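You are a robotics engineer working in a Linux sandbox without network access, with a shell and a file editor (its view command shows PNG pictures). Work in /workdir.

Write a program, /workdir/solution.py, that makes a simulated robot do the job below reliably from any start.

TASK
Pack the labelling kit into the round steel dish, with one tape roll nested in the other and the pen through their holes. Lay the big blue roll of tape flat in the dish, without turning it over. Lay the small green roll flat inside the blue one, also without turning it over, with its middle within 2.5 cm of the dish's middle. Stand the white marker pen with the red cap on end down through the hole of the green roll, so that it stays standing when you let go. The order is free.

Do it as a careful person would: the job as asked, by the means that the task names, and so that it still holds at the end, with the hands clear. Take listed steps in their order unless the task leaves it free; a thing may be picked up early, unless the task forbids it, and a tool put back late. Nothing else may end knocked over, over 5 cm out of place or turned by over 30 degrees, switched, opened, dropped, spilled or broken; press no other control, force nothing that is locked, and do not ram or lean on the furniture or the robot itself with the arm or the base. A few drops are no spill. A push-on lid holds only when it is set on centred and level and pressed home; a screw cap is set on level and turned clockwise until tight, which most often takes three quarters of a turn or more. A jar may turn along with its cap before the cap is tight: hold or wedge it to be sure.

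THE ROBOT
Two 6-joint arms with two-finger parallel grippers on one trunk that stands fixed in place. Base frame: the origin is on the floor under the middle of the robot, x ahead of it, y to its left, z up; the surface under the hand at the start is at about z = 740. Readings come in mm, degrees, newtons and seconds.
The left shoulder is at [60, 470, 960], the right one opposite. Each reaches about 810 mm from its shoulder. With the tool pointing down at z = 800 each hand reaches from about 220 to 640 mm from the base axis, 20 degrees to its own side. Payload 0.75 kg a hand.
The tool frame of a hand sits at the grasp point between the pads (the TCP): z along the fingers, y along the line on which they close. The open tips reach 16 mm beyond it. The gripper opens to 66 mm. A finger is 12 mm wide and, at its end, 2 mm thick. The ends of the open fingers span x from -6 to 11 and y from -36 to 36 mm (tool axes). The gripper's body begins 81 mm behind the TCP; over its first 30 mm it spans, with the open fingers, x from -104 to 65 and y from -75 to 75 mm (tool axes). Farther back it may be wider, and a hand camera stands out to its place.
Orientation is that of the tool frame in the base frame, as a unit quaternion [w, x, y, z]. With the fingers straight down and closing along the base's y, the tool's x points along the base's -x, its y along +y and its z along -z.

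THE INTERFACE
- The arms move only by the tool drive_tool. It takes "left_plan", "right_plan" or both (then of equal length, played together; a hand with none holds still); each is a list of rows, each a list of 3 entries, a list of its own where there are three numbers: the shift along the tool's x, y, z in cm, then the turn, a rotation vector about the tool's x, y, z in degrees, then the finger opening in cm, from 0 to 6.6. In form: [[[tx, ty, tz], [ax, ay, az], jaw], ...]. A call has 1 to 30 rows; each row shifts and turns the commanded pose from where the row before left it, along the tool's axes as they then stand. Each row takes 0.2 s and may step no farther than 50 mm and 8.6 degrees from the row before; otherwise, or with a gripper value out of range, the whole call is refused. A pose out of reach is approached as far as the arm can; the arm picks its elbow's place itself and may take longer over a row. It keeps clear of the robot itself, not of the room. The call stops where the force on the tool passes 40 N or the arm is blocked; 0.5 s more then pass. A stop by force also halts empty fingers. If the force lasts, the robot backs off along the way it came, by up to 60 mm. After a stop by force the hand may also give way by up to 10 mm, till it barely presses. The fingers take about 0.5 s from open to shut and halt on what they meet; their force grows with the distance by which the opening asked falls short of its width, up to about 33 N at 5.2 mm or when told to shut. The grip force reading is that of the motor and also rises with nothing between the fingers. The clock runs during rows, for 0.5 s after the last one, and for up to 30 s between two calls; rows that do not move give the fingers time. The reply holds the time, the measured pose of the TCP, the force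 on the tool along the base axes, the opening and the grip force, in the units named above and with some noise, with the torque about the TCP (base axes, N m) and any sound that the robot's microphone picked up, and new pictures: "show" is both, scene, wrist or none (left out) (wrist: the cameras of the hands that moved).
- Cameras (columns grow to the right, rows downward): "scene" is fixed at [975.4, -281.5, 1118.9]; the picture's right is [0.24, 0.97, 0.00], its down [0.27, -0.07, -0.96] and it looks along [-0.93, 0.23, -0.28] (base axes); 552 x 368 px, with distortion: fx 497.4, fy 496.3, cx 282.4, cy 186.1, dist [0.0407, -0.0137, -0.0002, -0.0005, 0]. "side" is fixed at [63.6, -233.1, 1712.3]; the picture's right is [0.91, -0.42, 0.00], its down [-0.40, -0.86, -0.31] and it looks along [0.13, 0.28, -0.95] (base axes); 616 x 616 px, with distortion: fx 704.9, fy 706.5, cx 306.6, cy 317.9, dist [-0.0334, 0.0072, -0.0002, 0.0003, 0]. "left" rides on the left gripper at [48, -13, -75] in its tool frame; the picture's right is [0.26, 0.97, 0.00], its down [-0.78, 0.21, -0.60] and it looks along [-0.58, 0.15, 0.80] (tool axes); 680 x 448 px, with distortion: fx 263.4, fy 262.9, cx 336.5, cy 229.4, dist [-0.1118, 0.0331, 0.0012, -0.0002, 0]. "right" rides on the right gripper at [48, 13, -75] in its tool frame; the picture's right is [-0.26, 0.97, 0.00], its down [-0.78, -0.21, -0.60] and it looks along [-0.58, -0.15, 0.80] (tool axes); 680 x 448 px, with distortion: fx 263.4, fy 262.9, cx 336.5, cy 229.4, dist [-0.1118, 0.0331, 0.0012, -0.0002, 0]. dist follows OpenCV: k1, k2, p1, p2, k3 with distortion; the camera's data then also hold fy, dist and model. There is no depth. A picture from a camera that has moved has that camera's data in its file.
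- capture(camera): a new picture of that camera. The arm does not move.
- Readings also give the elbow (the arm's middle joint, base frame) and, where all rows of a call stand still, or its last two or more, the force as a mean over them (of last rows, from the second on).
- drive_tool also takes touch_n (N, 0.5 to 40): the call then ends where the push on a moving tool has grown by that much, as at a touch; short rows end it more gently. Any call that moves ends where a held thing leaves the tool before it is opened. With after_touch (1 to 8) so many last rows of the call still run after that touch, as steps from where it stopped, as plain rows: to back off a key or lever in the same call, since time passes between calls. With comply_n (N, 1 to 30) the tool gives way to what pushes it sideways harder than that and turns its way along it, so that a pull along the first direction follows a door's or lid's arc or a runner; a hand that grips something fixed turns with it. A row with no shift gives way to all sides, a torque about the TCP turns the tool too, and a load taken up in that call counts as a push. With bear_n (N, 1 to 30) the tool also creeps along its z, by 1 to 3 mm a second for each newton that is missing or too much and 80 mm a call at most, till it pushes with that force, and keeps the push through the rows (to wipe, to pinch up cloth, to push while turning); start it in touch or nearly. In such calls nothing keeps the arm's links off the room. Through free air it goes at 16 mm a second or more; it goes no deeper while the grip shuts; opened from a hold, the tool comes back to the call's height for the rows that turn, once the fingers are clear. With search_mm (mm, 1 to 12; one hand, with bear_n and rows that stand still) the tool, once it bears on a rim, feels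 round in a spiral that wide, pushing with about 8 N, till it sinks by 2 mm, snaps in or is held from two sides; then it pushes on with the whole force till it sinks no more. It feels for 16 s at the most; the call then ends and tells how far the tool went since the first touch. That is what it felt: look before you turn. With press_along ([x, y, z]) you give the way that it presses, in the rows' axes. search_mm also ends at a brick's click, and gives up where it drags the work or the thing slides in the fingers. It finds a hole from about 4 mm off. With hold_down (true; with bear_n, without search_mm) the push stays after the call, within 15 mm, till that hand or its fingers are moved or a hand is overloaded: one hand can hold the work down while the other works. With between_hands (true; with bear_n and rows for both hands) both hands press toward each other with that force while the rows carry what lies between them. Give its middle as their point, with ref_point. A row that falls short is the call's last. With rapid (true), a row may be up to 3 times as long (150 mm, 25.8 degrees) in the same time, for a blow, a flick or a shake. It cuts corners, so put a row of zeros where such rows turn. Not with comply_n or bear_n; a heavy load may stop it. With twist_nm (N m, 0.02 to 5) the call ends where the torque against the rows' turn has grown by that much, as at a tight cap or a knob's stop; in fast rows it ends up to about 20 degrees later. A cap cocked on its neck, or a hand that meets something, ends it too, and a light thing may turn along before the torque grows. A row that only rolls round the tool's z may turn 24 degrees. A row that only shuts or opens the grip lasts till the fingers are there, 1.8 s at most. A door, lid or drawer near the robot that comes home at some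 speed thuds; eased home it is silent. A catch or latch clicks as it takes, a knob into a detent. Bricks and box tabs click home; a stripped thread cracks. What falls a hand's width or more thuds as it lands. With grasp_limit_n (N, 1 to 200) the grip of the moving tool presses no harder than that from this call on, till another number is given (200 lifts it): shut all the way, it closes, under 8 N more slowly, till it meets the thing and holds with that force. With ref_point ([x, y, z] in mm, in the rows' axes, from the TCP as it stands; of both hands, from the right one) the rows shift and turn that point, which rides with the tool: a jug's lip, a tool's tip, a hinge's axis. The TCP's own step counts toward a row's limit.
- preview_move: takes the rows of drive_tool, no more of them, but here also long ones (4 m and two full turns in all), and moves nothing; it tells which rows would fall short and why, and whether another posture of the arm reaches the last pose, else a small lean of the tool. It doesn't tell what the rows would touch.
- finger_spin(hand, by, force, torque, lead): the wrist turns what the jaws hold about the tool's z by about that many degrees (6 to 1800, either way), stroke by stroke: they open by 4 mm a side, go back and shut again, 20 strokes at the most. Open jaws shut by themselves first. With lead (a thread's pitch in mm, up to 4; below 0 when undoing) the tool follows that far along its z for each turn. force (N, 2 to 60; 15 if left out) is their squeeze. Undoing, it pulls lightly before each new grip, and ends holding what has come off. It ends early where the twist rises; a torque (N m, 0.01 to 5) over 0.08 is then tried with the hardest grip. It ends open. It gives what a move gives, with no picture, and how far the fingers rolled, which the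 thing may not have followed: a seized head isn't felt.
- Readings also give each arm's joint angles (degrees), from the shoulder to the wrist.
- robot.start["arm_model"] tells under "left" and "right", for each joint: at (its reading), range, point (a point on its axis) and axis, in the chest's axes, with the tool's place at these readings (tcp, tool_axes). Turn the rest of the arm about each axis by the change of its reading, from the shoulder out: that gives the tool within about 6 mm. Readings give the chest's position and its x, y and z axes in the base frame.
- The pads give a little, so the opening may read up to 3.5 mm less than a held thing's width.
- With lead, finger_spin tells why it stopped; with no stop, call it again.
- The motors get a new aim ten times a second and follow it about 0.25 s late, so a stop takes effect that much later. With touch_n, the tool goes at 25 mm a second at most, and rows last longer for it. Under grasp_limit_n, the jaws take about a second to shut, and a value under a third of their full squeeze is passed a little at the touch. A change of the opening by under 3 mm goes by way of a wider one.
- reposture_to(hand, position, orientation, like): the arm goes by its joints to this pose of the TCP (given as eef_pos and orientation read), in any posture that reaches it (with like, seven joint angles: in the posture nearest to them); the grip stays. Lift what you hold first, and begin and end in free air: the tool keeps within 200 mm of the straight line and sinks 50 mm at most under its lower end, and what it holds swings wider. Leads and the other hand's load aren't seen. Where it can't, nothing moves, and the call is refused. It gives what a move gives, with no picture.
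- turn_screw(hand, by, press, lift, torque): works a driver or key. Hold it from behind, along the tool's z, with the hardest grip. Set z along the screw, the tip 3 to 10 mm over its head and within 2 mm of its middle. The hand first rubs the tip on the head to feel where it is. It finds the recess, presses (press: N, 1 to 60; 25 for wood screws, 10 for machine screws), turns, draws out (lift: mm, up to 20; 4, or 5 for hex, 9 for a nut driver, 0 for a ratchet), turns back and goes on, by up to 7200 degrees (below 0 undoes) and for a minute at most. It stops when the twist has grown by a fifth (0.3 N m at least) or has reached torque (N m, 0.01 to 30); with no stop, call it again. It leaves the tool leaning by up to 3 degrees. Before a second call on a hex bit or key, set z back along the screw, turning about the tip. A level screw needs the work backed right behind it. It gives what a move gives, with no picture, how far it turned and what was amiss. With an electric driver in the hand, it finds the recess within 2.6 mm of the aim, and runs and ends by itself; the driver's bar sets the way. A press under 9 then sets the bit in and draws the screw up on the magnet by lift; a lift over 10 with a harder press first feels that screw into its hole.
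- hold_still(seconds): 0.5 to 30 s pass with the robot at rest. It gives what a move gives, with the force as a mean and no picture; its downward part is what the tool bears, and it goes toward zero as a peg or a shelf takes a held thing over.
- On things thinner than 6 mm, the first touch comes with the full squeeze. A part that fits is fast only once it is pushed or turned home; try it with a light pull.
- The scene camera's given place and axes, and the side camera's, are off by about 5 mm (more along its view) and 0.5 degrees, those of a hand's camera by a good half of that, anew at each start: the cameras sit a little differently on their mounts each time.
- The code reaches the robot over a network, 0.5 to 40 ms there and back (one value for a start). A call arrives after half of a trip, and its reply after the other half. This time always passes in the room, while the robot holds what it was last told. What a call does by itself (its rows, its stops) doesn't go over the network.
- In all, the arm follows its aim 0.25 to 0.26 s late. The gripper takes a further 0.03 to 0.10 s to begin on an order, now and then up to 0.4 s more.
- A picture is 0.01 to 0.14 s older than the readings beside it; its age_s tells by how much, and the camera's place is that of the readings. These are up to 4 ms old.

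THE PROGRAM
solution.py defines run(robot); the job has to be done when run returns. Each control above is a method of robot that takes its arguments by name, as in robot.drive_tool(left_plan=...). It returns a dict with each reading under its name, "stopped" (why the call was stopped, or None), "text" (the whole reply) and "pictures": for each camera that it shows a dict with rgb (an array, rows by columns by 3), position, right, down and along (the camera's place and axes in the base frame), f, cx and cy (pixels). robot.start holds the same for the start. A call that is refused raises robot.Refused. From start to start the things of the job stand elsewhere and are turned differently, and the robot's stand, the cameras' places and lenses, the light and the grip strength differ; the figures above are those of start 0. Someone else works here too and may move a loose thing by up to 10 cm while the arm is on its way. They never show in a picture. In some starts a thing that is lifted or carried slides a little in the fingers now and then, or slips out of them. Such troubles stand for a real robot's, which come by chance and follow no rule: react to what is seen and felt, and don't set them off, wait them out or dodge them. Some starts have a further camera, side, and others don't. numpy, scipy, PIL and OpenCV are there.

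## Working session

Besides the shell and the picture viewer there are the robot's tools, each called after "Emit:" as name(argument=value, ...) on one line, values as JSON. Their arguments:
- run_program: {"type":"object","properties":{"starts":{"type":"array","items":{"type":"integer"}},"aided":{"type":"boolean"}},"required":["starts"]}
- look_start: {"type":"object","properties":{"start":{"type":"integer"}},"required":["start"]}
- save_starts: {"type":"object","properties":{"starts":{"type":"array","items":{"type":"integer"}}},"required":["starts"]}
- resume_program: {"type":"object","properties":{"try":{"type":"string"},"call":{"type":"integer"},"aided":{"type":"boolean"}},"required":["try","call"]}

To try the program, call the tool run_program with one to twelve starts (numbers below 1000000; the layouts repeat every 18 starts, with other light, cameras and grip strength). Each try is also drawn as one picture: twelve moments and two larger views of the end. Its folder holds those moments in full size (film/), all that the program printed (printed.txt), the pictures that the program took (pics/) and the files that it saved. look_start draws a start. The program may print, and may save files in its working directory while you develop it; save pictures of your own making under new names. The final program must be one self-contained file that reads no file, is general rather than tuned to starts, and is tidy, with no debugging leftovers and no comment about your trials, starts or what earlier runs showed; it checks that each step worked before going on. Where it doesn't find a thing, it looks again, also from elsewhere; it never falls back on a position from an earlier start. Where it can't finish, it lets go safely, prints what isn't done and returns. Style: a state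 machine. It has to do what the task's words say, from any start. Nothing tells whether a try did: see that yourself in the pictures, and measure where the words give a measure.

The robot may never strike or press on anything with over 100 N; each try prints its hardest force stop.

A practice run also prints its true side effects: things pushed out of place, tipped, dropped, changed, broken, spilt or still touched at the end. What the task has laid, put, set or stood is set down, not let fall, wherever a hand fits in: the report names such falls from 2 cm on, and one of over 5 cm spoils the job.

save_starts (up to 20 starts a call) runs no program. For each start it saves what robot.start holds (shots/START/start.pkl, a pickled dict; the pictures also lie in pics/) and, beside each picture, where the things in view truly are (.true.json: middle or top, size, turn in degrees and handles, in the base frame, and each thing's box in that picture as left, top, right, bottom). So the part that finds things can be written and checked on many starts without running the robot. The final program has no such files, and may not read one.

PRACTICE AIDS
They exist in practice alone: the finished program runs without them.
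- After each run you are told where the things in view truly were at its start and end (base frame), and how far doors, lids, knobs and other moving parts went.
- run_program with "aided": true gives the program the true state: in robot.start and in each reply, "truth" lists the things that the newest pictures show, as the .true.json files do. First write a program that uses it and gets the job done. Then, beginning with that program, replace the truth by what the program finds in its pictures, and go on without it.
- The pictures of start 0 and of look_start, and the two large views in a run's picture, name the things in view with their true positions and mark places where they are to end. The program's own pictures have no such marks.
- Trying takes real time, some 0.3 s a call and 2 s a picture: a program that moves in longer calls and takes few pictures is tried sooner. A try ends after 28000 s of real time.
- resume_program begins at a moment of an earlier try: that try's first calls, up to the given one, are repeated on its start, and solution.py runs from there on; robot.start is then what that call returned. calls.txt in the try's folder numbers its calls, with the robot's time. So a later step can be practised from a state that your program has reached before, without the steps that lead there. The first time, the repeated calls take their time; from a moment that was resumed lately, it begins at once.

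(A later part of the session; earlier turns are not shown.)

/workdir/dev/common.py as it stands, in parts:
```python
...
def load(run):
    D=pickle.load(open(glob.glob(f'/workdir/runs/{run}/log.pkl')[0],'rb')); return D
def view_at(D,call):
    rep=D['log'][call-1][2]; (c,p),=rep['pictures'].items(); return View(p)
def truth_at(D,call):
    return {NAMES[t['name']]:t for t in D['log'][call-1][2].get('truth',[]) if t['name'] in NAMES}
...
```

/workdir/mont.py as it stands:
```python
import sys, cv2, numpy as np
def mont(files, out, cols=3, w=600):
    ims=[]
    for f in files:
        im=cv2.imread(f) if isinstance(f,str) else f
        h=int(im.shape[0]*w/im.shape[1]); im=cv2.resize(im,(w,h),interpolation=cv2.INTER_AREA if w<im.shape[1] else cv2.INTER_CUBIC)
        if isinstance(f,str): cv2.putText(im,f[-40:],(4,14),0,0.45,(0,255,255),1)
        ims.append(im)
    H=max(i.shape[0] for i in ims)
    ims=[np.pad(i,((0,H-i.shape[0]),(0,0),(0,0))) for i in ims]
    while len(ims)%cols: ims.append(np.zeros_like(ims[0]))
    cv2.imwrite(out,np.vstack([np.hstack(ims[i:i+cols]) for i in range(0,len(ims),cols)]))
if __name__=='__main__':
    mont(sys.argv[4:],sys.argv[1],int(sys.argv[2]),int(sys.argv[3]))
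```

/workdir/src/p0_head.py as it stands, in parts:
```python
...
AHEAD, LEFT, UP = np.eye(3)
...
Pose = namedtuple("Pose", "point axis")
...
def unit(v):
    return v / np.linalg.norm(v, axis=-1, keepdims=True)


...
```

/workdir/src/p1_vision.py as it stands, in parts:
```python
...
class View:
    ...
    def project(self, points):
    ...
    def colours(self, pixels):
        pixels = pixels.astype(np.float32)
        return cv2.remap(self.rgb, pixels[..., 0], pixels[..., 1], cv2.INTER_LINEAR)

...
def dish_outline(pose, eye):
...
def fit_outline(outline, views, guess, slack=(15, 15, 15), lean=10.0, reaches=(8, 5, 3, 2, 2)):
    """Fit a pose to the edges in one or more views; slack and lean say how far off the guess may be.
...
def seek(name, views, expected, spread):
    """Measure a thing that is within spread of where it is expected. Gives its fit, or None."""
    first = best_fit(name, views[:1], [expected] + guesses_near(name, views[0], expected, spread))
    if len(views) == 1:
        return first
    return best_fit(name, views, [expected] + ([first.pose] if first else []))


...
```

```bash
cd /workdir && cat src/p2_arm.py src/p3_plan.py
```

```text
# ---------------------------------------------------------------- the arms

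JOINTS = [0, 1, 3, 4, 5, 6]                     # the readings that belong to real joints
FOREARM_TO_TOOL = turn(90 * LEFT)
# Corners of the hand's body in the tool's frame: motor housing, camera, finger rail and wrist.
BODY = np.array([(x, side * y, z) for side in (-1, 1)
                 for x, y, z in ((-104, 25, -81), (-104, 25, -140), (65, 25, -70), (-25, 75, -81), (25, 75, -81),
                                 (-45, 45, -150), (45, 45, -150), (-45, 45, -220), (45, 45, -220))], float)
TIPS = np.array([(0, side * 36, FINGER_REACH) for side in (-1, 1)], float)


class Room:
    """What the hands keep above: small things on the table, the dish, the trunk and the gear round the bench."""

    def __init__(self):
        self.dish = None

    def headroom(self, points):
        x, y, z = points.T
        top = np.full(len(points), TABLE_Z + 35)
        if self.dish is not None:
            top[level_distance(points, self.dish) < DISH_RADIUS + 45] = TABLE_Z + DISH_HEIGHT + 10
        top[x < TRUNK_FRONT + 20] = TRUNK_TOP + 20
        top[(x > BENCH[1] - 40) | (abs(y) > BENCH[3] - 40)] = TABLE_Z + 160
        return (z - top).min()


def on_hand(points, hand):
    return hand.point + points @ hand.axes.T


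class Arm:
    """One arm with its hand and camera. Its wrist is always bent the same way, well clear of straight."""

    def __init__(self, robot, side, room):
        self.robot, self.side, self.room = robot, side, room
        model = robot.start["arm_model"][side]
        points = np.array(model["point"])
        upper = points[3] - points[1]
        self.shoulder = robot.start["chest position"] + points[1]
        self.lengths = np.linalg.norm([upper, points[5] - points[3], model["tcp"] - points[5]], axis=1)
        self.crook = angle(upper, UP) * np.sign(upper[0]) - model["at"][1]
        self.mirror = model["axis"][0][2]
        self.limits = np.array(model["range"])[JOINTS].T
        # A joint rests within `slack` of its command less `trim`; both are refined from each move.
        self.trim = np.array([0.0, -0.3, 0.0, 0.0, 0.0, 0.0])
        self.slack = np.array([0.15, 0.85, 0.4, 0.5, 0.3, 0.5])
        self.camera_shift = np.zeros(3)
        self.jaw = FULL_OPENING
        self.read(robot.start)
        self.command = self.joints
        self.calibrate(robot.start["pictures"][side])

    # Kinematics

    def forward(self, joints):
        waist, shoulder, elbow, roll, bend, spin = joints
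        plane = turn(self.mirror * waist * UP)
        forearm = plane @ turn((shoulder + elbow - 90) * LEFT)
        axes = (forearm @ turn(self.mirror * roll * AHEAD) @ turn(bend * LEFT) @ turn(self.mirror * spin * AHEAD)
                @ FOREARM_TO_TOOL)
        links = np.array([(plane @ turn((shoulder + self.crook) * LEFT))[:, 2], forearm[:, 0], axes[:, 2]])
        return Hand(self.shoulder + self.lengths @ links, axes)

    def wrist(self, hand):
        """The way from the shoulder to the wrist."""
        return hand.point - self.lengths[2] * hand.axes[:, 2] - self.shoulder

    def inverse(self, hand):
        """The joint angles for a hand, which is drawn in toward the shoulder if it is out of reach."""
        upper, lower, _ = self.lengths
        wrist = self.wrist(hand)
        span = min(np.linalg.norm(wrist), upper + lower - 3)
        waist = np.degrees(np.arctan2(wrist[1], wrist[0]))
        shoulder = angle(wrist, UP) - np.degrees(np.arccos((upper ** 2 + span ** 2 - lower ** 2) / (2 * upper * span)))
        elbow = np.degrees(np.arccos((span ** 2 - upper ** 2 - lower ** 2) / (2 * upper * lower)))
        rest = (turn(waist * UP) @ turn((shoulder + elbow - 90) * LEFT)).T @ hand.axes @ FOREARM_TO_TOOL.T
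        roll, spin = np.degrees([np.arctan2(rest[1, 0], -rest[2, 0]), np.arctan2(rest[0, 1], rest[0, 2])])
        return np.array([self.mirror * waist, shoulder - self.crook, elbow + self.crook,
                         self.mirror * roll, angle(rest[:, 0], AHEAD), self.mirror * spin])

    def ease(self, hand):
        """How much room the arm has at this hand, in degrees and mm; below 0 it can't work there."""
        joints, corners = self.inverse(hand), on_hand(BODY, hand)
        return min((joints - self.limits[0]).min() - 8, (self.limits[1] - joints).min() - 8, joints[4] - 20,
                   self.lengths[:2].sum() - np.linalg.norm(self.wrist(hand)) - 15,
                   level_distance(corners, self.shoulder).min() - 130, self.room.headroom(corners))

    def hull(self, hand):
        """Points that stand for the hand and the forearm."""
        shoulder = self.inverse(hand)[:2]
        elbow = self.shoulder + self.lengths[0] * (turn(self.mirror * shoulder[0] * UP)
                                                   @ turn((shoulder[1] + self.crook) * LEFT))[:, 2]
        return np.vstack([on_hand(BODY, hand), on_hand(TIPS, hand),
                          np.linspace(self.shoulder + self.wrist(hand), elbow, 6)])

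    # Motion

    def read(self, reply):
        w, x, y, z = reply[self.side + "_orientation"]
        self.hand = Hand(np.array(reply[self.side + "_eef_pos"], float), Rotation.from_quat([x, y, z, w]).as_matrix())
        self.joints = self.inverse(self.hand)
        self.opening = reply[self.side + "_opening"]

    def drive(self, path):
        """Command a path of joint angles. False if the robot ended it early."""
        hands = [self.forward(self.command)]
        for start, end in zip([self.command] + path, path):
            last, goal = hands[-1], self.forward(end)
            pieces = 1 + int(max(np.linalg.norm(goal.point - last.point) / 40,
                                 np.linalg.norm(turn_between(last.axes, goal.axes)) / 7))
            hands += [self.forward(joints) for joints in np.linspace(start, end, pieces + 1)[1:]]
        rows = [[(a.axes.T @ (b.point - a.point) / 10).tolist(), (a.axes.T @ turn_between(a.axes, b.axes)).tolist(),
                 self.jaw / 10] for a, b in zip(hands, hands[1:])]
        for first in range(0, len(rows), 30):
            reply = self.robot.drive_tool(**{self.side + "_plan": rows[first:first + 30]})
            self.read(reply)
            if reply["stopped"] or "out of reach" in reply["text"]:
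                self.command = self.joints
                return False
        self.command = path[-1]
        return True

    def route(self, goal, step):
        """Hands along the straight line to the goal, turned the way that the joints would turn them."""
        end = self.inverse(goal)
        count = 1 + int(max(np.linalg.norm(goal.point - self.hand.point) / step, abs(end - self.joints).max() / 6,
                            np.linalg.norm(turn_between(self.hand.axes, goal.axes)) / 5))
        return [Hand(point, self.forward(joints).axes) for point, joints
                in zip(np.linspace(self.hand.point, goal.point, count + 1), np.linspace(self.joints, end, count + 1))]

    def move(self, goal, step=25.0, touching=False):
        """Move straight to the goal, leading each joint by its friction. False if the robot ended it early."""
        path = np.clip([self.inverse(hand) for hand in self.route(goal, step)],
                       self.limits[0] + 4, self.limits[1] - 4)
        ways = np.clip(np.diff(path, axis=0) * (len(path) - 1) / 0.15, -1, 1)
        led = list(path[1:] + self.trim + ways * self.slack)
        if not self.drive(led + led[-1:] * 2 + [path[-1] + self.trim]):
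            return False
        miss = path[-1] - self.joints
        if not touching:
            miss = 0.3 * np.clip(miss, -1, 1)
            self.trim = np.clip(self.trim + miss, -2, 2)
            self.slack = np.clip(self.slack + miss * ways[-1], 0, 1.5)
        return True

    def travel(self, goal, load=np.zeros((0, 3))):
        """Move to the goal, over whatever may be in the way of the hand and its load."""
        points = np.vstack([BODY, TIPS, load])
        lift = -min(self.room.headroom(on_hand(points, hand)) for hand in self.route(goal, 25.0))
        stops = [raised(self.hand, lift), raised(goal, lift)] if lift > 0 else []
        return all(self.move(stop) for stop in stops + [goal])

    def park(self):
        """Rise, then go to the arm's own side with the fingers open."""
        home = Hand(np.array([300.0, np.sign(self.shoulder[1]) * 350.0, TABLE_Z + 260]), hand_axes(0))
        if np.linalg.norm(self.hand.point - home.point) > 20:
            if self.hand.point[2] < home.point[2] - 40:
                self.move(raised(self.hand, home.point[2] - 30 - self.hand.point[2]))
            self.jaw = FULL_OPENING
            self.move(home)

    def set_jaw(self, opening):
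        self.jaw = opening
        return self.drive([self.command] * 3)

    # The camera

    def calibrate(self, picture):
        """Find how the camera sits on its mount, from where the open fingers show."""
        view = View(picture).moved(self.hand.axes.T, self.hand.point, -self.hand.point)
        pose, (shares,) = fit_outline(finger_outline, [view], Pose(np.zeros(3), UP), (20, 20, 20), 0.01,
                                      (24, 16, 8, 5, 3, 2))
        if np.mean(list(shares.values())) > 0.6:
            self.camera_shift = -pose.point

    def look(self):
        reply = self.robot.drive_tool(**{self.side + "_plan": [[[0, 0, 0], [0, 0, 0], self.jaw / 10]]}, show="wrist")
        self.read(reply)
        picture = reply["pictures"][self.side]
        if self.opening > FULL_OPENING - 1:
            self.calibrate(picture)
        return View(picture).moved(shift=self.hand.axes @ self.camera_shift)


# ---------------------------------------------------------------- planning

# base: what the thing goes into. anchor: the ring on which the watching camera gets its bearings.
# width: the thing between the fingers. gape: their opening on the way in.
# shy: how far off its base's middle a roll is set, to leave room for the finger outside its wall.
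Thing = namedtuple("Thing", "base anchor width gape shy")
THINGS = {"blue": Thing("dish", "dish", 18.0, 40.0, 2.0),
          "green": Thing("blue", "blue", 13.6, 33.0, 5.0),
          "pen": Thing("green", "blue", 17.0, 33.0, 0.0)}
# How high a thing's point is above what it rests on.
HEIGHTS = {"dish": DISH_HEIGHT, "blue": ROLLS["blue"].height, "green": ROLLS["green"].height, "pen": PEN_RADIUS}
FLOOR_Z = TABLE_Z + DISH_HEIGHT - DISH_DEPTH
PEN_HOLD = 78.0                 # the fingers take the barrel this far from the tail
LOOK_DISTANCE = 115.0           # the hand first looks at a thing from this far back
HOVER = 55.0                    # a thing arrives this high over its seat

Plan = namedtuple("Plan", "arm grip pick")


def grips(name):
    """The ways to hold a thing, as its pose in the tool's frame, each with its cost."""
    if name in ROLLS:
        roll = ROLLS[name]
        for tilt in (0, -10, 10, -20, 20, -30, 30):
            axis = turn(tilt * LEFT) @ -UP
            for side in (-1, 1):
                wall = FINGER_REACH * UP + roll.bite * axis
                yield Pose(wall + side * (roll.outer + roll.hole) / 2 * LEFT, axis), abs(tilt)
    else:
        for tilt in (12, 18, 25, 33, 42):
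            for side in (-1, 1):
                axis = np.array([side * np.cos(np.radians(tilt)), 0, -np.sin(np.radians(tilt))])
                under = np.array([side * -axis[2], 0, abs(axis[0])])
                corner = np.array([6.0 * side, 0, FINGER_REACH])
                hold = (corner @ under - PEN_RADIUS) / under[2] * UP
                yield Pose(hold - PEN_HOLD * axis, axis), tilt


def hands_for(pose, grip):
    """The hands, all round, that have a thing in this pose by this grip."""
    start = np.degrees(np.arctan2(pose.axis[1], pose.axis[0]))
    hands = [hand_for(pose, grip, hand_axes(start + head)) for head in range(0, 360, 15)]
    if abs(pose.axis[2]) < 0.4:
        return [hand for hand in hands if abs(hand.axes[2, 1]) < 0.01 and hand.axes[2, 2] < 0]
    return hands


def seat(name, base_point):
    """Where a thing is to end."""
    return Pose(np.r_[base_point[:2], FLOOR_Z + (ROLLS[name].height if name in ROLLS else 0)], UP)


def load_points(name, grip):
    """The lowest points of a held thing, in the tool's frame."""
    if name in ROLLS:
        return grip.point - ROLLS[name].height * grip.axis + ROLLS[name].outer * spokes(grip.axis, 8)
    return grip.point + np.outer([0, PEN_LENGTH], grip.axis)


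def rated(arm, hands, lift):
    """Those hands at which the arm can work and from which it can lift, with their joint angles and costs."""
    eases = [min(arm.ease(hand), arm.ease(raised(hand, lift)) + 10) for hand in hands]
    return [(hand, arm.inverse(hand), 1.5 * max(25 - ease, 0)) for hand, ease in zip(hands, eases) if ease >= 0]


def places(arm, name, grip, base_point):
    """The rated hands that seat a thing; those on the arm's own side leave more room for the other hand."""
    return [(hand, joints, cost + 15 * hand.axes[:, 2] @ unit(base_point - arm.shoulder) * -1)
            for hand, joints, cost in rated(arm, hands_for(seat(name, base_point), grip), HOVER)]


def wrist_travel(start, end):
    return 0.05 * abs(end - start)[3:].sum()


def crowding(name, hand, where):
    """The cost of fingers that come down close to the other things."""
    tips = on_hand(np.array([(0, side * (THINGS[name].gape / 2 + 5), FINGER_REACH) for side in (-1, 1)]), hand)
    gaps = [np.inf]
    for other, pose in where.items():
        if other == "pen" != name:
            gaps.append(level_distance(tips[:, None], np.linspace(pose.point, pose.point + PEN_LENGTH * pose.axis, 9))
                        .min() - PEN_RADIUS)
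        elif other != name:
            radius = ROLLS[other].outer if other in ROLLS else DISH_RADIUS
            gaps.append(abs(level_distance(tips, pose.point) - radius).min())
    return 2 * max(25 - min(gaps), 0)


def plan_job(arms, name, where):
    """The best arm, grip and pick for bringing a thing to its seat; None if there is none."""
    options = []
    for arm in arms:
        for grip, grip_cost in grips(name):
            picks = rated(arm, hands_for(where[name], grip), 60)
            ends = places(arm, name, grip, where["dish"].point) if picks else []
            for pick, joints, cost in picks if ends else []:
                cost += grip_cost + crowding(name, pick, where) + wrist_travel(arm.joints, joints)
                cost += min(end_cost + wrist_travel(joints, end) for _, end, end_cost in ends)
                options.append((cost, Plan(arm, grip, pick)))
    return min(options, key=lambda option: option[0], default=(0, None))[1]


def plan_stations(watcher, target, taken):
    """Two hands from which the watcher sees the target past its fingers, clear of the taken points."""
    elevation, aim = 36.0, 12.0
    options = []
    for head in range(0, 360, 10):
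        axes = hand_axes(head, 90 - elevation - aim)
        sight = hand_axes(head, 90 - elevation)[:, 2]
        for distance in range(250, 400, 20):
            hand = Hand(target - distance * sight - axes @ CAMERA_PLACE, axes)
            if (watcher.ease(hand) >= 0
                    and np.linalg.norm(watcher.hull(hand)[:, None] - taken, axis=-1).min() > 80):
                options.append((head, hand, watcher.inverse(hand), distance))
                break
    pairs = [(a[3] + b[3] + 0.3 * abs(a[2] - b[2]).sum() - (b[0] - a[0]) % 360, [a[1], b[1]])
             for a in options for b in options if 30 <= (b[0] - a[0]) % 360 <= 50]
    return min(pairs, key=lambda pair: pair[0], default=(0, None))[1]
```

```bash
cd /workdir && cat src/p4_job.py; cat dev/trace.py; cat dev/common.py
```

```text
# ---------------------------------------------------------------- the job

class State(Enum):
    CHOOSE = auto()         # take up the first thing that isn't in place
    SEARCH = auto()         # find it and the dish
    APPROACH = auto()       # plan, and look at it from close by
    GRASP = auto()          # go down to it, shut the fingers and lift it
    CARRY = auto()          # bring it over the dish and the other hand's camera beside it
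    LOWER = auto()          # steer it down onto its seat
    RELEASE = auto()        # let go and draw back
    INSPECT = auto()        # measure all that should be in place by now
    LOST = auto()           # it has left the fingers
    PUT_DOWN = auto()       # lay it on the table again
    FINISH = auto()         # hands clear, and tell what isn't done


TASKS = {"blue": "the blue roll is not laid flat in the dish",
         "green": "the green roll is not laid flat in the blue one",
         "pen": "the pen is not standing in the green roll"}
ATTEMPTS = 8                    # for each thing
LEVELS = (36.0, 9.0, -2.0)      # heights over its seat at which a thing is measured on its way down
LOOKOUTS = [(x, y, head, tilt) for x, y in ((280, 180), (420, 180), (300, 330)) for head in (0, -50)
            for tilt in (0, 25)]


class Job:
    def __init__(self, robot):
        self.robot = robot
        self.room = Room()
        self.arms = [Arm(robot, side, self.room) for side in ("left", "right")]
        self.unused = {camera: View(picture) for camera, picture in robot.start["pictures"].items()}
        self.fixed_cameras = [camera for camera in robot.start["pictures"] if camera in ("side", "scene")]
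        self.where = {}                     # the last known pose of each thing
        self.done = set()
        self.attempts = Counter()
        self.name = None                    # the thing in work
        self.holder = self.watcher = None
        self.grip = None                    # the thing's pose in the holder's tool frame
        self.pick = None                    # the holder's hand that takes it from the table
        self.stations = None                # the watcher's two hands

    def run(self):
        state = State.CHOOSE
        while state:
            state = getattr(self, state.name.lower())()

    # States

    def choose(self):
        self.name = next((name for name in THINGS if name not in self.done), None)
        if self.name is None or self.attempts[self.name] == ATTEMPTS:
            return State.FINISH
        self.attempts[self.name] += 1
        return State.SEARCH

    def search(self):
        if "dish" in self.where and self.name in self.where:
            return State.APPROACH
        sightings = {name: [] for name in ("dish", *THINGS) if name not in self.where}
        for views in self.surveys():
            for name, fits in sightings.items():
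                fits += [fit for camera, view in views.items()
                         if (fit := sight(name, view, camera in self.fixed_cameras))]
                if pose := agreed(name, fits):
                    self.where[name] = pose
            if "dish" in self.where and self.name in self.where:
                self.room.dish = self.where["dish"].point
                return State.APPROACH
        return State.FINISH

    def approach(self):
        plan = plan_job(self.arms, self.name, self.where)
        if plan is None:
            return State.FINISH
        self.holder, self.grip, self.pick = plan
        self.watcher = next(arm for arm in self.arms if arm is not self.holder)
        self.watcher.park()
        self.holder.jaw = FULL_OPENING
        expected = self.where.pop(self.name)
        if not self.holder.travel(backed(self.pick, LOOK_DISTANCE)):
            return State.CHOOSE
        fit = seek(self.name, [self.holder.look()], expected, 130)
        if fit is None:
            return State.CHOOSE
        self.where[self.name] = fit.pose
        if level_distance(fit.pose.point, expected.point) > 45 or angle(fit.pose.axis, expected.axis) > 15:
            return State.CHOOSE
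        return State.GRASP

    def grasp(self):
        arm, thing = self.holder, THINGS[self.name]
        arm.jaw = thing.gape
        for distance, tolerance in ((45.0, 12.0), (0.0, 5.0)):
            expected = self.where[self.name]
            self.pick = hand_for(expected, self.grip, self.pick.axes)
            arrived = arm.move(backed(self.pick, distance), 12.0, touching=distance == 0)
            fit = arrived and best_fit(self.name, [arm.look()], [expected], (10, 10, 2), 1.5)
            if not fit or np.linalg.norm(fit.pose.point - expected.point) > tolerance:
                arm.move(backed(arm.hand, LOOK_DISTANCE - distance))
                return State.CHOOSE
            self.where[self.name] = fit.pose
        self.pick = hand_for(self.where[self.name], self.grip, self.pick.axes)
        arm.move(raised(self.pick, -2.0 if self.name == "pen" else 0.0), 4.0, touching=True)
        arm.set_jaw(0.0)
        self.pick = arm.hand
        if not self.holds():
            arm.set_jaw(thing.gape)
            arm.move(backed(arm.hand, LOOK_DISTANCE))
            return State.CHOOSE
        arm.move(raised(arm.hand, HOVER + FLOOR_Z - TABLE_Z), 15.0)
        return State.CARRY if self.holds() else State.LOST

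    def carry(self):
        arm, dish = self.holder, self.where["dish"].point
        ends = sorted(places(arm, self.name, self.grip, dish), key=lambda end: end[2] + wrist_travel(arm.joints, end[1]))
        for hand, _, _ in ends:
            self.stations = plan_stations(self.watcher, dish, np.vstack([arm.hull(hand), arm.hull(raised(hand, HOVER))]))
            if self.stations:
                arrived = arm.travel(raised(hand, HOVER), load_points(self.name, self.grip))
                if not self.holds():
                    return State.LOST
                return State.LOWER if arrived and self.watcher.travel(self.stations[0]) else State.PUT_DOWN
        return State.PUT_DOWN

    def lower(self):
        arm, thing = self.holder, THINGS[self.name]
        dish, level = self.where["dish"].point, -1
        for _ in range(12):
            self.where[self.name] = pose_of(self.grip, arm.hand)
            seen = self.watch()
            arm.set_jaw(0.0)
            if not self.holds():
                return State.LOST
            if self.name not in seen or thing.base not in seen:
                return State.PUT_DOWN
            pose = seen[self.name]
            self.grip = grip_of(pose, arm.hand)
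            goal = seat(self.name, seen[thing.base].point)
            height, tilt = pose.point[2] - goal.point[2], angle(pose.axis, UP)
            shy = thing.shy * unit(across(arm.hand.axes[:, 1] * np.sign(self.grip.point[1]), UP))

            def aim(rise):
                return goal.point + rise * UP + shy * np.clip(1 - rise / 50, 0, 1)

            off = level_distance(pose.point, aim(height))
            print("   lower", level, "h %.1f off %.1f tilt %.1f" % (height, off, tilt), (pose.point - aim(height)).round(1))
            if level == len(LEVELS) - 1 and height < 2 and off < 5 and tilt < (2.0 if self.name == "pen" else 4.0):
                return State.RELEASE
            if level < 0 or off < 2.5 and tilt < 2.0:
                level = min(level + 1, len(LEVELS) - 1)
            target = hand_for(Pose(aim(LEVELS[level]), UP), self.grip, arm.hand.axes)
            arm.move(target, 6.0, touching=level > 0)
        return State.PUT_DOWN

    def release(self):
        arm = self.holder
        arm.set_jaw(FULL_OPENING if self.name == "pen" else THINGS[self.name].width + 4)
        arm.move(backed(arm.hand, 30.0), 6.0, touching=True)
        arm.move(backed(arm.hand, 40.0))
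        arm.park()
        self.done.add(self.name)
        return State.INSPECT

    def inspect(self):
        seen = self.watch()
        self.done = {name for name in self.done if in_place(name, seen)}
        for name in THINGS:
            if name in seen:
                print("   inspect", name, (seen[name].point - seat(name, seen[THINGS[name].base].point).point).round(1)
                      if THINGS[name].base in seen else None, angle(seen[name].axis, UP).round(1))
        if self.name not in seen:
            del self.where[self.name]
        return State.CHOOSE

    def lost(self):
        self.where.pop(self.name, None)
        self.holder.park()
        return State.CHOOSE

    def put_down(self):
        arm = self.holder
        arm.move(raised(arm.hand, max(self.pick.point[2] + HOVER + FLOOR_Z - TABLE_Z - arm.hand.point[2], 0)), 10.0)
        self.watcher.park()
        arm.travel(raised(self.pick, HOVER + FLOOR_Z - TABLE_Z), load_points(self.name, self.grip))
        arm.move(raised(self.pick, -2.0), 8.0, touching=True)
        arm.set_jaw(THINGS[self.name].gape)
        arm.move(backed(arm.hand, LOOK_DISTANCE))
        self.where.pop(self.name, None)
        return State.CHOOSE

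    def finish(self):
        for arm in self.arms:
            arm.park()
        for name, task in TASKS.items():
            if name not in self.done:
                print("Not done:", task)
        return None

    # Looking and feeling

    def holds(self):
        """Whether the holder's fingers are as far apart as the thing in work is wide."""
        return abs(self.holder.opening - THINGS[self.name].width + 1) < 6

    def surveys(self):
        """Ever more views of the bench: those of the start, then from the fixed cameras, then from the hands."""
        views, self.unused = self.unused, {}
        yield views
        for arm in self.arms:
            arm.park()
        yield {camera: View(self.robot.capture(camera=camera)["pictures"][camera]) for camera in self.fixed_cameras}
        for x, y, head, tilt in LOOKOUTS:
            for arm in self.arms:
                side = np.sign(arm.shoulder[1])
                arm.travel(Hand(np.array([x, side * y, TABLE_Z + 230]), hand_axes(side * head, tilt)))
                yield {arm.side: arm.look()}

    def watch(self):
        """Measure the dish, what is in it and the thing in work, from both stations. Gives the poses seen."""
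        anchor = THINGS[self.name].anchor
        views = []
        for station in self.stations:
            if np.linalg.norm(station.point - self.watcher.hand.point) > 15:
                self.watcher.travel(station)
            view = self.watcher.look()
            fit = seek(anchor, [view], self.where[anchor], 130)
            if fit is None:
                return {}
            view, pose = levelled(view, fit.pose)
            if not views:
                shift = (pose.point - self.where[anchor].point) * [1, 1, 0]
                for name in {"dish", *self.done}:
                    self.where[name] = Pose(self.where[name].point + shift, self.where[name].axis)
            views.append(view.moved(shift=self.where[anchor].point - pose.point))
        self.stations.reverse()
        self.room.dish = self.where["dish"].point
        seen = {anchor: self.where[anchor]}
        for name in {"dish", self.name, *self.done} - {anchor}:
            if fit := seek(name, views, self.where[name], 70):
                seen[name] = fit.pose
        self.where.update(seen)
        return seen


def sight(name, view, fixed):
    """Find a thing anywhere on the bench. A hand's camera, unlike a fixed one, may be some degrees off level."""
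    z = TABLE_Z + HEIGHTS[name]
    for rise in (0,) if fixed else (0, 25):
        if name == "pen":
            guesses = [guess for guess in pen_guesses(view, (z + rise) * UP, UP)
                       if BENCH[0] < guess.point[0] < BENCH[1] and BENCH[2] < guess.point[1] < BENCH[3]]
        else:
            guesses = round_guesses(name, view, z + rise, BENCH)
        if fit := best_fit(name, [view], guesses, *(((15, 15, 2), 1.0) if fixed else ())):
            pose = fit.pose
            if name != "pen" and not fixed and angle(pose.axis, UP) < 8:
                pose = levelled(view, pose)[1]
            return Fit(Pose(np.r_[pose.point[:2], z], unit(across(pose.axis, UP)) if name == "pen" else UP), fit.support)
    return None


def agreed(name, fits):
    """The pose on which the best supported group of fits agrees; None if that isn't enough to go by."""
    groups = [[fit for fit in fits if level_distance(fit.pose.point, other.pose.point) < 50] for other in fits]
    group = max(groups, key=lambda group: sum(fit.support for fit in group), default=[])
    if sum(fit.support for fit in group) < (2.8 if name == "dish" else 1):
        return None
    return Pose(np.median([fit.pose.point for fit in group], axis=0), max(group, key=lambda fit: fit.support).pose.axis)


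def in_place(name, seen):
    """Whether a thing is seen upright on its seat."""
    base = THINGS[name].base
    if name not in seen or base not in seen:
        return False
    pose, goal = seen[name], seat(name, seen[base].point)
    return level_distance(pose.point, goal.point) < 12 and abs(pose.point[2] - goal.point[2]) < 5 and angle(pose.axis, UP) < 6


def run(robot):
    Job(robot).run()


# ================= development trace (not part of the final program)
import pickle as _pk
np.set_printoptions(suppress=True, linewidth=200, precision=1)
_NAMES={'masking tape':'blue','insulating tape':'green','steel parts dish':'dish','marker pen':'pen'}
class _Robot:
    def __init__(s, r): s.r=r; s.start=r.start; s.Refused=r.Refused; s.n=0; s.log=[]; s.last=r.start; s.pics=0
    def _call(s, f, **k):
        s.n+=1; rep=getattr(s.r,f)(**k); s.last=rep if f!='capture' else s.last
        s.log.append((f,k,rep))
        if rep['stopped'] or 'reach' in rep['text'] or 'sound' in rep['text']:
            print('  !! call',s.n,rep['stopped'],[l for l in rep['text'].split('\n') if not l.startswith(('left_','right_','chest','time_s'))])
        if rep.get('pictures'):
            t={_NAMES[x['name']]:np.round(x['centre'],1).tolist() for x in rep.get('truth',[]) if x['name'] in _NAMES}
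            print('  pic call',s.n,list(rep['pictures']),t or '')
        return rep
    def drive_tool(s, **k): return s._call('drive_tool', **k)
    def capture(s, **k): return s._call('capture', **k)
_move=Arm.move
def _tmove(self, goal, step=25.0, touching=False):
    ok=_move(self, goal, step, touching)
    print('  mv',self.robot.n,self.side[0],goal.point.round(),'err',(self.hand.point-goal.point).round(1),turn_between(goal.axes,self.hand.axes).round(1),'q',self.joints.round(),'o',self.opening,'F',np.round(self.robot.last[self.side+'_wrist_force']),'' if ok else 'EARLY')
    return ok
Arm.move=_tmove
_best=best_fit
_FITS=[]
def best_fit(name, views, guesses, slack=(15,15,15), lean=8.0):
    fit=_best(name,views,guesses,slack,lean)
    if fit or len(guesses): _FITS.append((_R.n,name,len(views),fit and (fit.pose.point,fit.pose.axis,fit.support),[(v.place,v.axes) for v in views],[tuple(g) for g in guesses]))
    if _STATE[0]!='SEARCH': print('    fit',name,len(views),'%s %s s%.1f'%(fit.pose.point.round(1),(fit.pose.axis*57.3).round(1),fit.support) if fit else 'NONE')
    return fit
_STATE=['']
def _wrap(st):
    f=getattr(Job,st.name.lower())
    def g(self):
        _STATE[0]=st.name
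        print(st.name,self.name,'call',_R.n,'t',_R.last['time_s'])
        r=f(self)
        if st.name=='SEARCH': print('  where',{k:(v.point.round(),v.axis.round(1)) for k,v in self.where.items()})
        if st.name=='FINISH': print('RESULT',sorted(self.done),dict(self.attempts),'calls',_R.n,'t',_R.last['time_s'],'shift',[a.camera_shift for a in self.arms])
        return r
    setattr(Job,st.name.lower(),g)
for _st in State: _wrap(_st)
def run(robot):
    global _R
    import io,sys,contextlib
    _R=_Robot(robot); buf=io.StringIO()
    try:
        with contextlib.redirect_stdout(buf): Job(_R).run()
    finally:
        open('trace.txt','w').write(buf.getvalue())
        _pk.dump(dict(start=robot.start,log=_R.log,fits=_FITS),open('log.pkl','wb'))
        L=buf.getvalue().split('\n')
        print(' '.join(l.split()[0][:3].lower() for l in L if l[:1].isupper() and l.split()[0].isupper()))
        print('\n'.join(l for l in L if l.startswith(('RESULT','Not done','  !!'))))
import sys,time,pickle,glob,json
sys.path.insert(0,'/workdir')
from mont import mont
exec(''.join(open(f).read() for f in sorted(glob.glob('/workdir/src/p[0-9]*.py'))))
np.set_printoptions(suppress=True,linewidth=220,precision=1)
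NAMES={'masking tape':'blue','insulating tape':'green','steel parts dish':'dish','marker pen':'pen'}
def load(run):
    D=pickle.load(open(glob.glob(f'/workdir/runs/{run}/log.pkl')[0],'rb')); return D
def view_at(D,call):
    rep=D['log'][call-1][2]; (c,p),=rep['pictures'].items(); return View(p)
def truth_at(D,call):
    return {NAMES[t['name']]:t for t in D['log'][call-1][2].get('truth',[]) if t['name'] in NAMES}
def overlay(view,items,size=240,scale=3.5,centre=None):
    """items: list of (points, colour)"""
    c=view.project(centre if centre is not None else np.vstack([p for p,_ in items]).mean(0)); o=(c-size/2).round()
    M=np.array([[scale,0,-o[0]*scale+(scale-1)/2],[0,scale,-o[1]*scale+(scale-1)/2]])
    im=cv2.warpAffine(np.ascontiguousarray(view.rgb[...,::-1]).astype(np.uint8),M,(int(size*scale),)*2,flags=cv2.INTER_CUBIC)
    for P,col in items:
        if len(P):
            for u in view.project(P)@M[:,:2].T+M[:,2]: cv2.circle(im,tuple((u*8).round().astype(int)),10,col,-1,cv2.LINE_AA,3)
    return im
def outline_items(name,pose,view,col=(0,0,255)):
    return [(e.points,col) for e in outline_of(name)(pose,view.place).values()]
```

```bash
cd /workdir && cat dev/dish0.py dev/t_sight.py; cat runs/007_start2/trace.txt | head -80; ls runs runs/007_start2 shots | head -80
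```

```text
from common import *
import common
D=load('007_start2'); ims=[]; S=[]
def pic(f):
    j=json.load(open(f+'.json')); j['rgb']=cv2.imread(f+'.png')[...,::-1]; return View(j)
for c in (13,15,18,20):
    v=view_at(D,c); t=truth_at(D,c)
    b=np.array(t['blue']['centre'])+[0,0,12.5]
    f=seek('blue',[v],Pose(b,UP),60)
    g=Pose(np.array([280,-60,781.])+f.pose.point-b,unit(np.array([2,-1.3,57])))
    S.append((v,g))
for n in ('028','029'):
    v=pic(f'../runs/002_start0/pics/{n}_right'); S.append((v,round_guesses('dish',v,781,(200,400,-200,0))[0]))
for v,g in S:
    pose,sh=fit_outline(dish_outline,[v],g); print(pose.point-g.point,pose.axis*57.3,sh)
    out=[]
    for k,e in dish_outline(pose,v.place).items():
        if len(e.points):
            p,n,f=find_edge(v,e,3); out.append((k,round(np.median(((f-v.project(p))*n).sum(1)),2)))
    print('   ',out)
    ims.append(overlay(v,outline_items('dish',pose,v),200 if len(ims)<4 else 300,3 if len(ims)<4 else 2,pose.point))
mont(ims,'../v/a.png',3,600)
from t_plan import *
exec(open('../src/p4_job.py').read())
np.set_printoptions(precision=1)
for s in sys.argv[1:]:
    st=pickle.load(open(f'../shots/{s}/start.pkl','rb')); T=layout(s); line=f'{s:>3} '; t=time.time()
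    for n in ('dish','blue','green','pen'):
        line+='| '+n[0]+' '; F={}
        for c in ('scene','left','right','side'):
            F[c]=r=sight(n,View(st['pictures'][c]),c in('scene','side'))
            line+=('%3.0f/%.1f'%(level_distance(r[0].point,T[n].point),r[1]) if r else '   -   ')+' '
        for cs in (list(F),list(F)[:3]):
            p=agreed(n,[F[c] for c in cs if F[c]]); line+='=%3.0f'%level_distance(p.point,T[n].point) if p else '=  -'
    print(line,'%.1f'%(time.time()-t))
CHOOSE None call 0 t 0.0
SEARCH blue call 0 t 0.0
  where {'dish': (array([279., -61., 781.]), array([0., 0., 1.])), 'blue': (array([269., 159., 765.]), array([0., 0., 1.])), 'green': (array([ 344., -205.,  759.]), array([0., 0., 1.])), 'pen': (array([402., 100., 748.]), array([-0.2,  1. ,  0. ]))}
APPROACH blue call 0 t 0.0
  mv 1 r [ 300. -350. 1000.] err [-0.8  1.2  0.6] [ 0.3 -0.5  0. ] q [ 27. -16. 119.   0.  77.  27.] o 65.9 F [ 2.  0. -2.] 
  mv 2 l [303. 199. 878.] err [-0.4  0.4 -1.2] [0.  0.5 0. ] q [ 45.  16. 106.   6.  67.  28.] o 65.9 F [-0.  0. -5.] 
  pic call 3 ['left'] {'blue': [274.0, 166.0, 752.0], 'dish': [280.0, -60.0, 761.0], 'green': [348.0, -201.0, 749.0], 'pen': [392.0, 174.0, 749.0]}
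    fit blue 1 [274.3 149.5 765.7] [-1.2  3.  57.2] s2.9
GRASP blue call 3 t 7.0
  mv 4 l [296. 194. 808.] err [ 1.6 -2.   3.2] [-0.4 -0.4  0.1] q [ 46.  22. 112.   8.  51.  25.] o 40.0 F [ 7. -5.  0.] 
  pic call 5 ['left'] {'blue': [274.0, 166.0, 752.0], 'dish': [280.0, -60.0, 761.0], 'green': [348.0, -201.0, 749.0], 'pen': [392.0, 174.0, 749.0]}
    fit blue 1 [273.3 153.6 765.8] [-1.3  3.2 57.2] s2.3
  mv 6 l [288. 198. 763.] err [-0.8  0.2  1.8] [-0.3 -0.  -0.3] q [ 46.  27. 116.  10.  43.  23.] o 40.0 F [-3.  1. -2.] 
  pic call 7 ['left'] {'blue': [274.0, 166.0, 752.0], 'dish': [280.0, -60.0, 761.0], 'green': [348.0, -201.0, 749.0], 'pen': [392.0, 174.0, 749.0]}
    fit blue 1 [272.8 156.3 765.9] [-2.   2.9 57.2] s1.1
  mv 8 l [288. 201. 764.] err [-1.9  1.2 -1.2] [ 0.3  0.1 -0. ] q [ 47.  27. 116.   8.  42.  25.] o 40.0 F [-4.  4. -4.] 
  mv 10 l [286. 202. 832.] err [ 0.2  0.9 -0.7] [ 0.2 -0.1 -0.1] q [ 47.  17. 115.   7.  54.  27.] o 15.4 F [ 8. -7. -3.] 
CARRY blue call 10 t 17.8
  mv 11 l [258. -19. 834.] err [-0.9  2.1 -0.9] [ 0.5 -0.1 -0. ] q [64. 42. 70. 10. 68. 90.] o 15.4 F [-3.  7. -1.] 
  mv 12 r [ 258. -176.  904.] err [1.2 0.5 0.8] [ 0.2 -0.4 -0.1] q [ 43.  -6. 141.  70.  25. -98.] o 65.9 F [4. 2. 1.] 
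LOWER blue call 12 t 26.7
  pic call 13 ['right'] {'blue': [284.0, -47.0, 815.0], 'dish': [280.0, -60.0, 761.0], 'green': [348.0, -201.0, 749.0], 'pen': [392.0, 174.0, 749.0]}
    fit dish 1 [281.4 -53.9 783.5] [ 1.7 -1.6 57.3] s1.6
  mv 14 r [ 318. -171.  904.] err [ 0.5 -0.5  2.3] [ 0.1 -0.4  0.3] q [  30.   11.  118.   52.   56. -113.] o 65.9 F [2. 1. 1.] 
  pic call 15 ['right'] {'blue': [284.0, -47.0, 815.0], 'dish': [280.0, -60.0, 761.0], 'green': [348.0, -201.0, 749.0], 'pen': [392.0, 174.0, 749.0]}
    fit dish 1 [280.3 -61.2 794.2] [ 2.  -0.8 57.3] s1.9
    fit blue 1 [290.2 -45.8 828.2] [ 6.1 -1.3 57. ] s2.5
    fit blue 2 [292.  -42.5 824.8] [ 4.6 -0.1 57.1] s1.5
   lower -1 h 45.8 off 16.8 tilt 4.6 [ 6.  15.7  0. ]
  mv 17 l [251. -33. 820.] err [ 2.4  0.2 -1.1] [ 0.1 -0.4  0.2] q [67. 44. 69.  6. 64. 95.] o 15.4 F [ 4. -9. -0.] 
  pic call 18 ['right'] {'blue': [283.0, -62.0, 803.0], 'dish': [280.0, -60.0, 761.0], 'green': [348.0, -201.0, 749.0], 'pen': [392.0, 174.0, 749.0]}
    fit dish 1 [269.1  -1.8 790.4] [ 2.5 -2.6 57.2] s2.2
  mv 19 r [ 258. -176.  904.] err [1.  0.8 0.8] [ 0.2 -0.   0.3] q [ 43.  -6. 141.  70.  26. -98.] o 65.9 F [ 4.  2. -2.] 
  pic call 20 ['right'] {'blue': [282.0, -62.0, 802.0], 'dish': [280.0, -60.0, 761.0], 'green': [348.0, -201.0, 749.0], 'pen': [392.0, 174.0, 749.0]}
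    fit dish 1 [298.7  -0.2 783.5] [ 2.6 -2.9 57.2] s2.2
    fit blue 1 [288.7 -64.8 817.4] [-0.1  0.  57.3] s3.0
    fit blue 2 NONE
PUT_DOWN blue call 21 t 39.4
  mv 22 l [253. -32. 832.] err [ 0.3  2.  -9. ] [0.9 0.  0.1] q [67. 44. 68.  5. 66. 95.] o 15.4 F [  7. -14.  -2.] 
  mv 23 r [ 259. -175.  970.] err [-1.4 -1.2  0. ] [-0.2 -0.2  0. ] q [ 43. -16. 135.  46.  34. -71.] o 65.9 F [-4. -1. -3.] 
  mv 24 r [ 300. -350. 1000.] err [-0.5  0.3  0. ] [ 0.2  0.  -0.3] q [ 27. -16. 118.   0.  77.  27.] o 65.9 F [ 2.  0. -0.] 
  mv 25 l [286. 202. 832.] err [-0.4 -0.6  3.3] [-0.5 -0.2  0.1] q [ 47.  16. 115.   7.  54.  27.] o 15.4 F [-2.  4. -4.] 
  mv 26 l [286. 202. 761.] err [ 2.3 -5.4  7. ] [-1.1 -0.4  0.2] q [ 47.  26. 116.   9.  42.  25.] o 15.4 F [ 5. -8. 10.] 
  mv 28 l [303. 200. 881.] err [ 0.9 -0.9  2.9] [-0.6 -0.2 -0.3] q [ 45.  12. 109.   7.  62.  26.] o 40.3 F [-0. -1. -2.] 
CHOOSE blue call 28 t 57.8
SEARCH blue call 28 t 57.8
  mv 29 l [304. 199. 970.] err [-1.4  0.7  1.1] [-0.2  0.1  0. ] q [ 45.   5. 101.   7.  78.  28.] o 40.3 F [ 5. -5.  2.] 
  mv 30 l [ 300.  350. 1000.] err [-1.5  1.6  0.4] [-0.7  0.2 -0.2] q [ 26. -16. 119.   1.  77.  25.] o 65.9 F [-4.  1. -5.] 
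  pic call 31 ['scene'] {'blue': [276.0, 162.0, 752.0], 'dish': [280.0, -60.0, 761.0], 'green': [348.0, -201.0, 749.0], 'pen': [392.0, 174.0, 749.0]}
  pic call 32 ['side'] {'blue': [276.0, 162.0, 752.0], 'dish': [280.0, -60.0, 761.0], 'green': [348.0, -201.0, 749.0], 'pen': [392.0, 174.0, 749.0]}
  where {'dish': (array([276.,  -9., 781.]), array([0., 0., 1.])), 'green': (array([ 344., -205.,  759.]), array([0., 0., 1.])), 'pen': (array([402., 100., 748.]), array([-0.2,  1. ,  0. ])), 'blue': (array([273., 159., 765.]), array([0., 0., 1.]))}
runs:
002_start0
003_start9
004_start3
004_start9
006_start2
007_start2

runs/007_start2:
calls.txt
film
film.png
log.pkl
pics
printed.txt
solution.py
trace.txt

shots:
0
1
10
100
101
102
103
104
105
106
107
108
109
11
110
111
112
113
114
115
116
117
12
13
14
15
16
17
2
3
4
5
6
7
8
9
```

```bash
cd /workdir && python3 mont.py v/b.png 2 680 runs/007_start2/pics/*013* runs/007_start2/pics/*015* runs/007_start2/pics/*018* runs/007_start2/pics/*020* 2>&1 | tail -3; ls runs/007_start2/pics | head -30
```

```text
    h=int(im.shape[0]*w/im.shape[1]); im=cv2.resize(im,(w,h),interpolation=cv2.INTER_AREA if w<im.shape[1] else cv2.INTER_CUBIC)
          ^^^^^^^^
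AttributeError: 'NoneType' object has no attribute 'shape'
000_left.json
000_left.png
000_right.json
000_right.png
000_scene.json
000_scene.png
000_side.json
000_side.png
004_left.json
004_left.png
006_left.json
006_left.png
009_left.json
009_left.png
017_right.json
017_right.png
019_right.json
019_right.png
023_right.json
023_right.png
026_right.json
026_right.png
040_scene.json
040_scene.png
041_side.json
041_side.png
```

```bash
cd /workdir && python3 mont.py v/b.png 2 680 runs/007_start2/pics/0{17,19,23,26}_right.png
```

```text
(no output)
```

View /workdir/v/b.png

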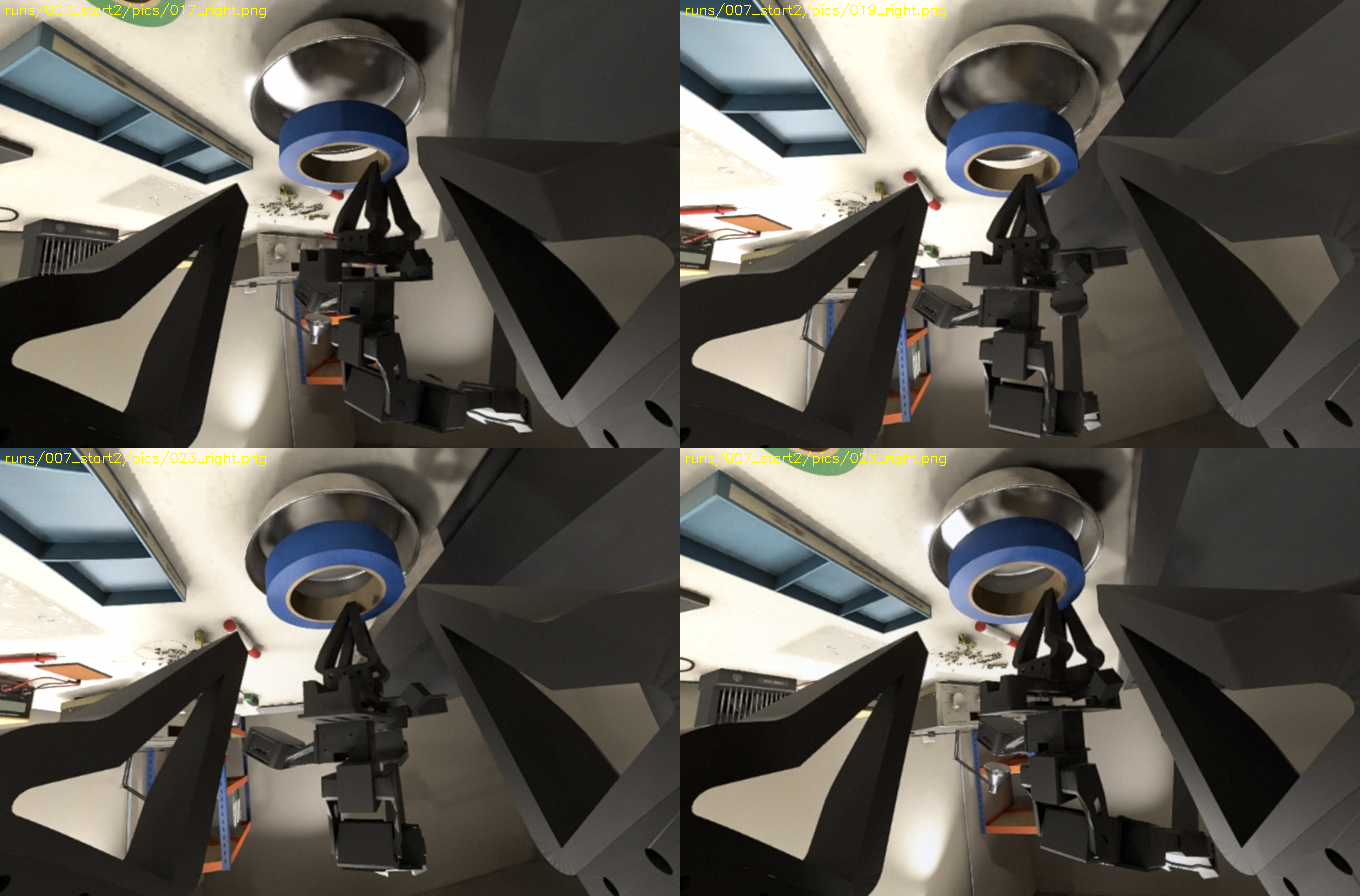

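```bash
cd /workdir && cat > dev/dish1.py <<'EOF'
from common import *
D=load('007_start2')
def prof(v,pose,R=6):
    out=[]
    for k,e in dish_outline(pose,v.place).items():
        if not len(e.points): continue
        px=v.project(e.points); n=unit(v.project(e.points+0.1*e.along)-px)[:,::-1]*[1,-1]
        n*=np.sign(((v.project(e.points+0.1*e.out)-px)*n).sum(1))[:,None]
        st=np.arange(-10,10.1,0.5); out.append(v.colours(px[:,None]+st[:,None]*n[:,None]).transpose(1,0,2)); out.append(np.full((len(st),2,3),[255,0,0]))
    im=np.hstack(out)[...,::-1].astype(np.uint8); im=cv2.resize(im,None,fx=7,fy=4,interpolation=cv2.INTER_NEAREST)
    im[82,::4]=(0,255,0)
    return np.pad(im,((0,4),(0,1500-im.shape[1]),(0,0)))
ims=[]
for c in (13,15,18,20):
    v=view_at(D,c); t=truth_at(D,c)
    b=np.array(t['blue']['centre'])+[0,0,12.5]
    f=seek('blue',[v],Pose(b,UP),60)
    print(t['blue']['centre'],t['blue'].get('tilt'),t['dish']['centre'],t['dish']['size'],f)
    g=Pose(np.array([280,-60,781.])+f.pose.point-b,unit(np.array([2,-1.3,57])))
    pose,sh=fit_outline(dish_outline,[v],g); print(pose.point-g.point,pose.axis*57.3,sh)
    ims.append(prof(v,pose))
cv2.imwrite('../v/a.png',np.vstack(ims))
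EOF
cd dev && python3 dish1.py
```

```text
[284.0, -47.0, 815.0] 5 [280.0, -60.0, 761.0] [150.0, 146.0, 42.0] Fit(pose=Pose(point=array([287.9, -50.9, 828.3]), axis=array([ 0.1, -0.1,  1. ])), support=2.5347222222222223)
[-4.3  1.4 -0. ] [ 2.3 -1.6 57.2] [{'rim': 0.6875, 'floor': 0.30357142857142855, 'foot': 0.64}]
[284.0, -47.0, 815.0] 5 [280.0, -60.0, 761.0] [150.0, 146.0, 42.0] Fit(pose=Pose(point=array([291.9, -50.8, 833.4]), axis=array([ 0.1, -0. ,  1. ])), support=2.8819444444444446)
[-3.8  1.5  0.3] [ 3.1 -1.2 57.2] [{'rim': 0.6354166666666666, 'floor': 0.2857142857142857, 'foot': 1.0}]
[283.0, -62.0, 803.0] 2 [280.0, -60.0, 761.0] [150.0, 146.0, 42.0] Fit(pose=Pose(point=array([288.4, -66.1, 821.1]), axis=array([ 0., -0.,  1.])), support=2.986111111111111)
[-2.6 -2.2  2.2] [ 0.4 -1.  57.3] [{'rim': 0.4375, 'floor': 0.32142857142857145, 'foot': 0.28}]
[282.0, -62.0, 802.0] 2 [280.0, -60.0, 761.0] [150.0, 146.0, 42.0] Fit(pose=Pose(point=array([283.9, -65.9, 815.4]), axis=array([ 0. , -0.1,  1. ])), support=2.916666666666667)
[-2.5  1.1 -0. ] [ 2.7 -0.6 57.2] [{'rim': 0.40625, 'floor': 0.4909090909090909, 'foot': 0.8076923076923077}]
```

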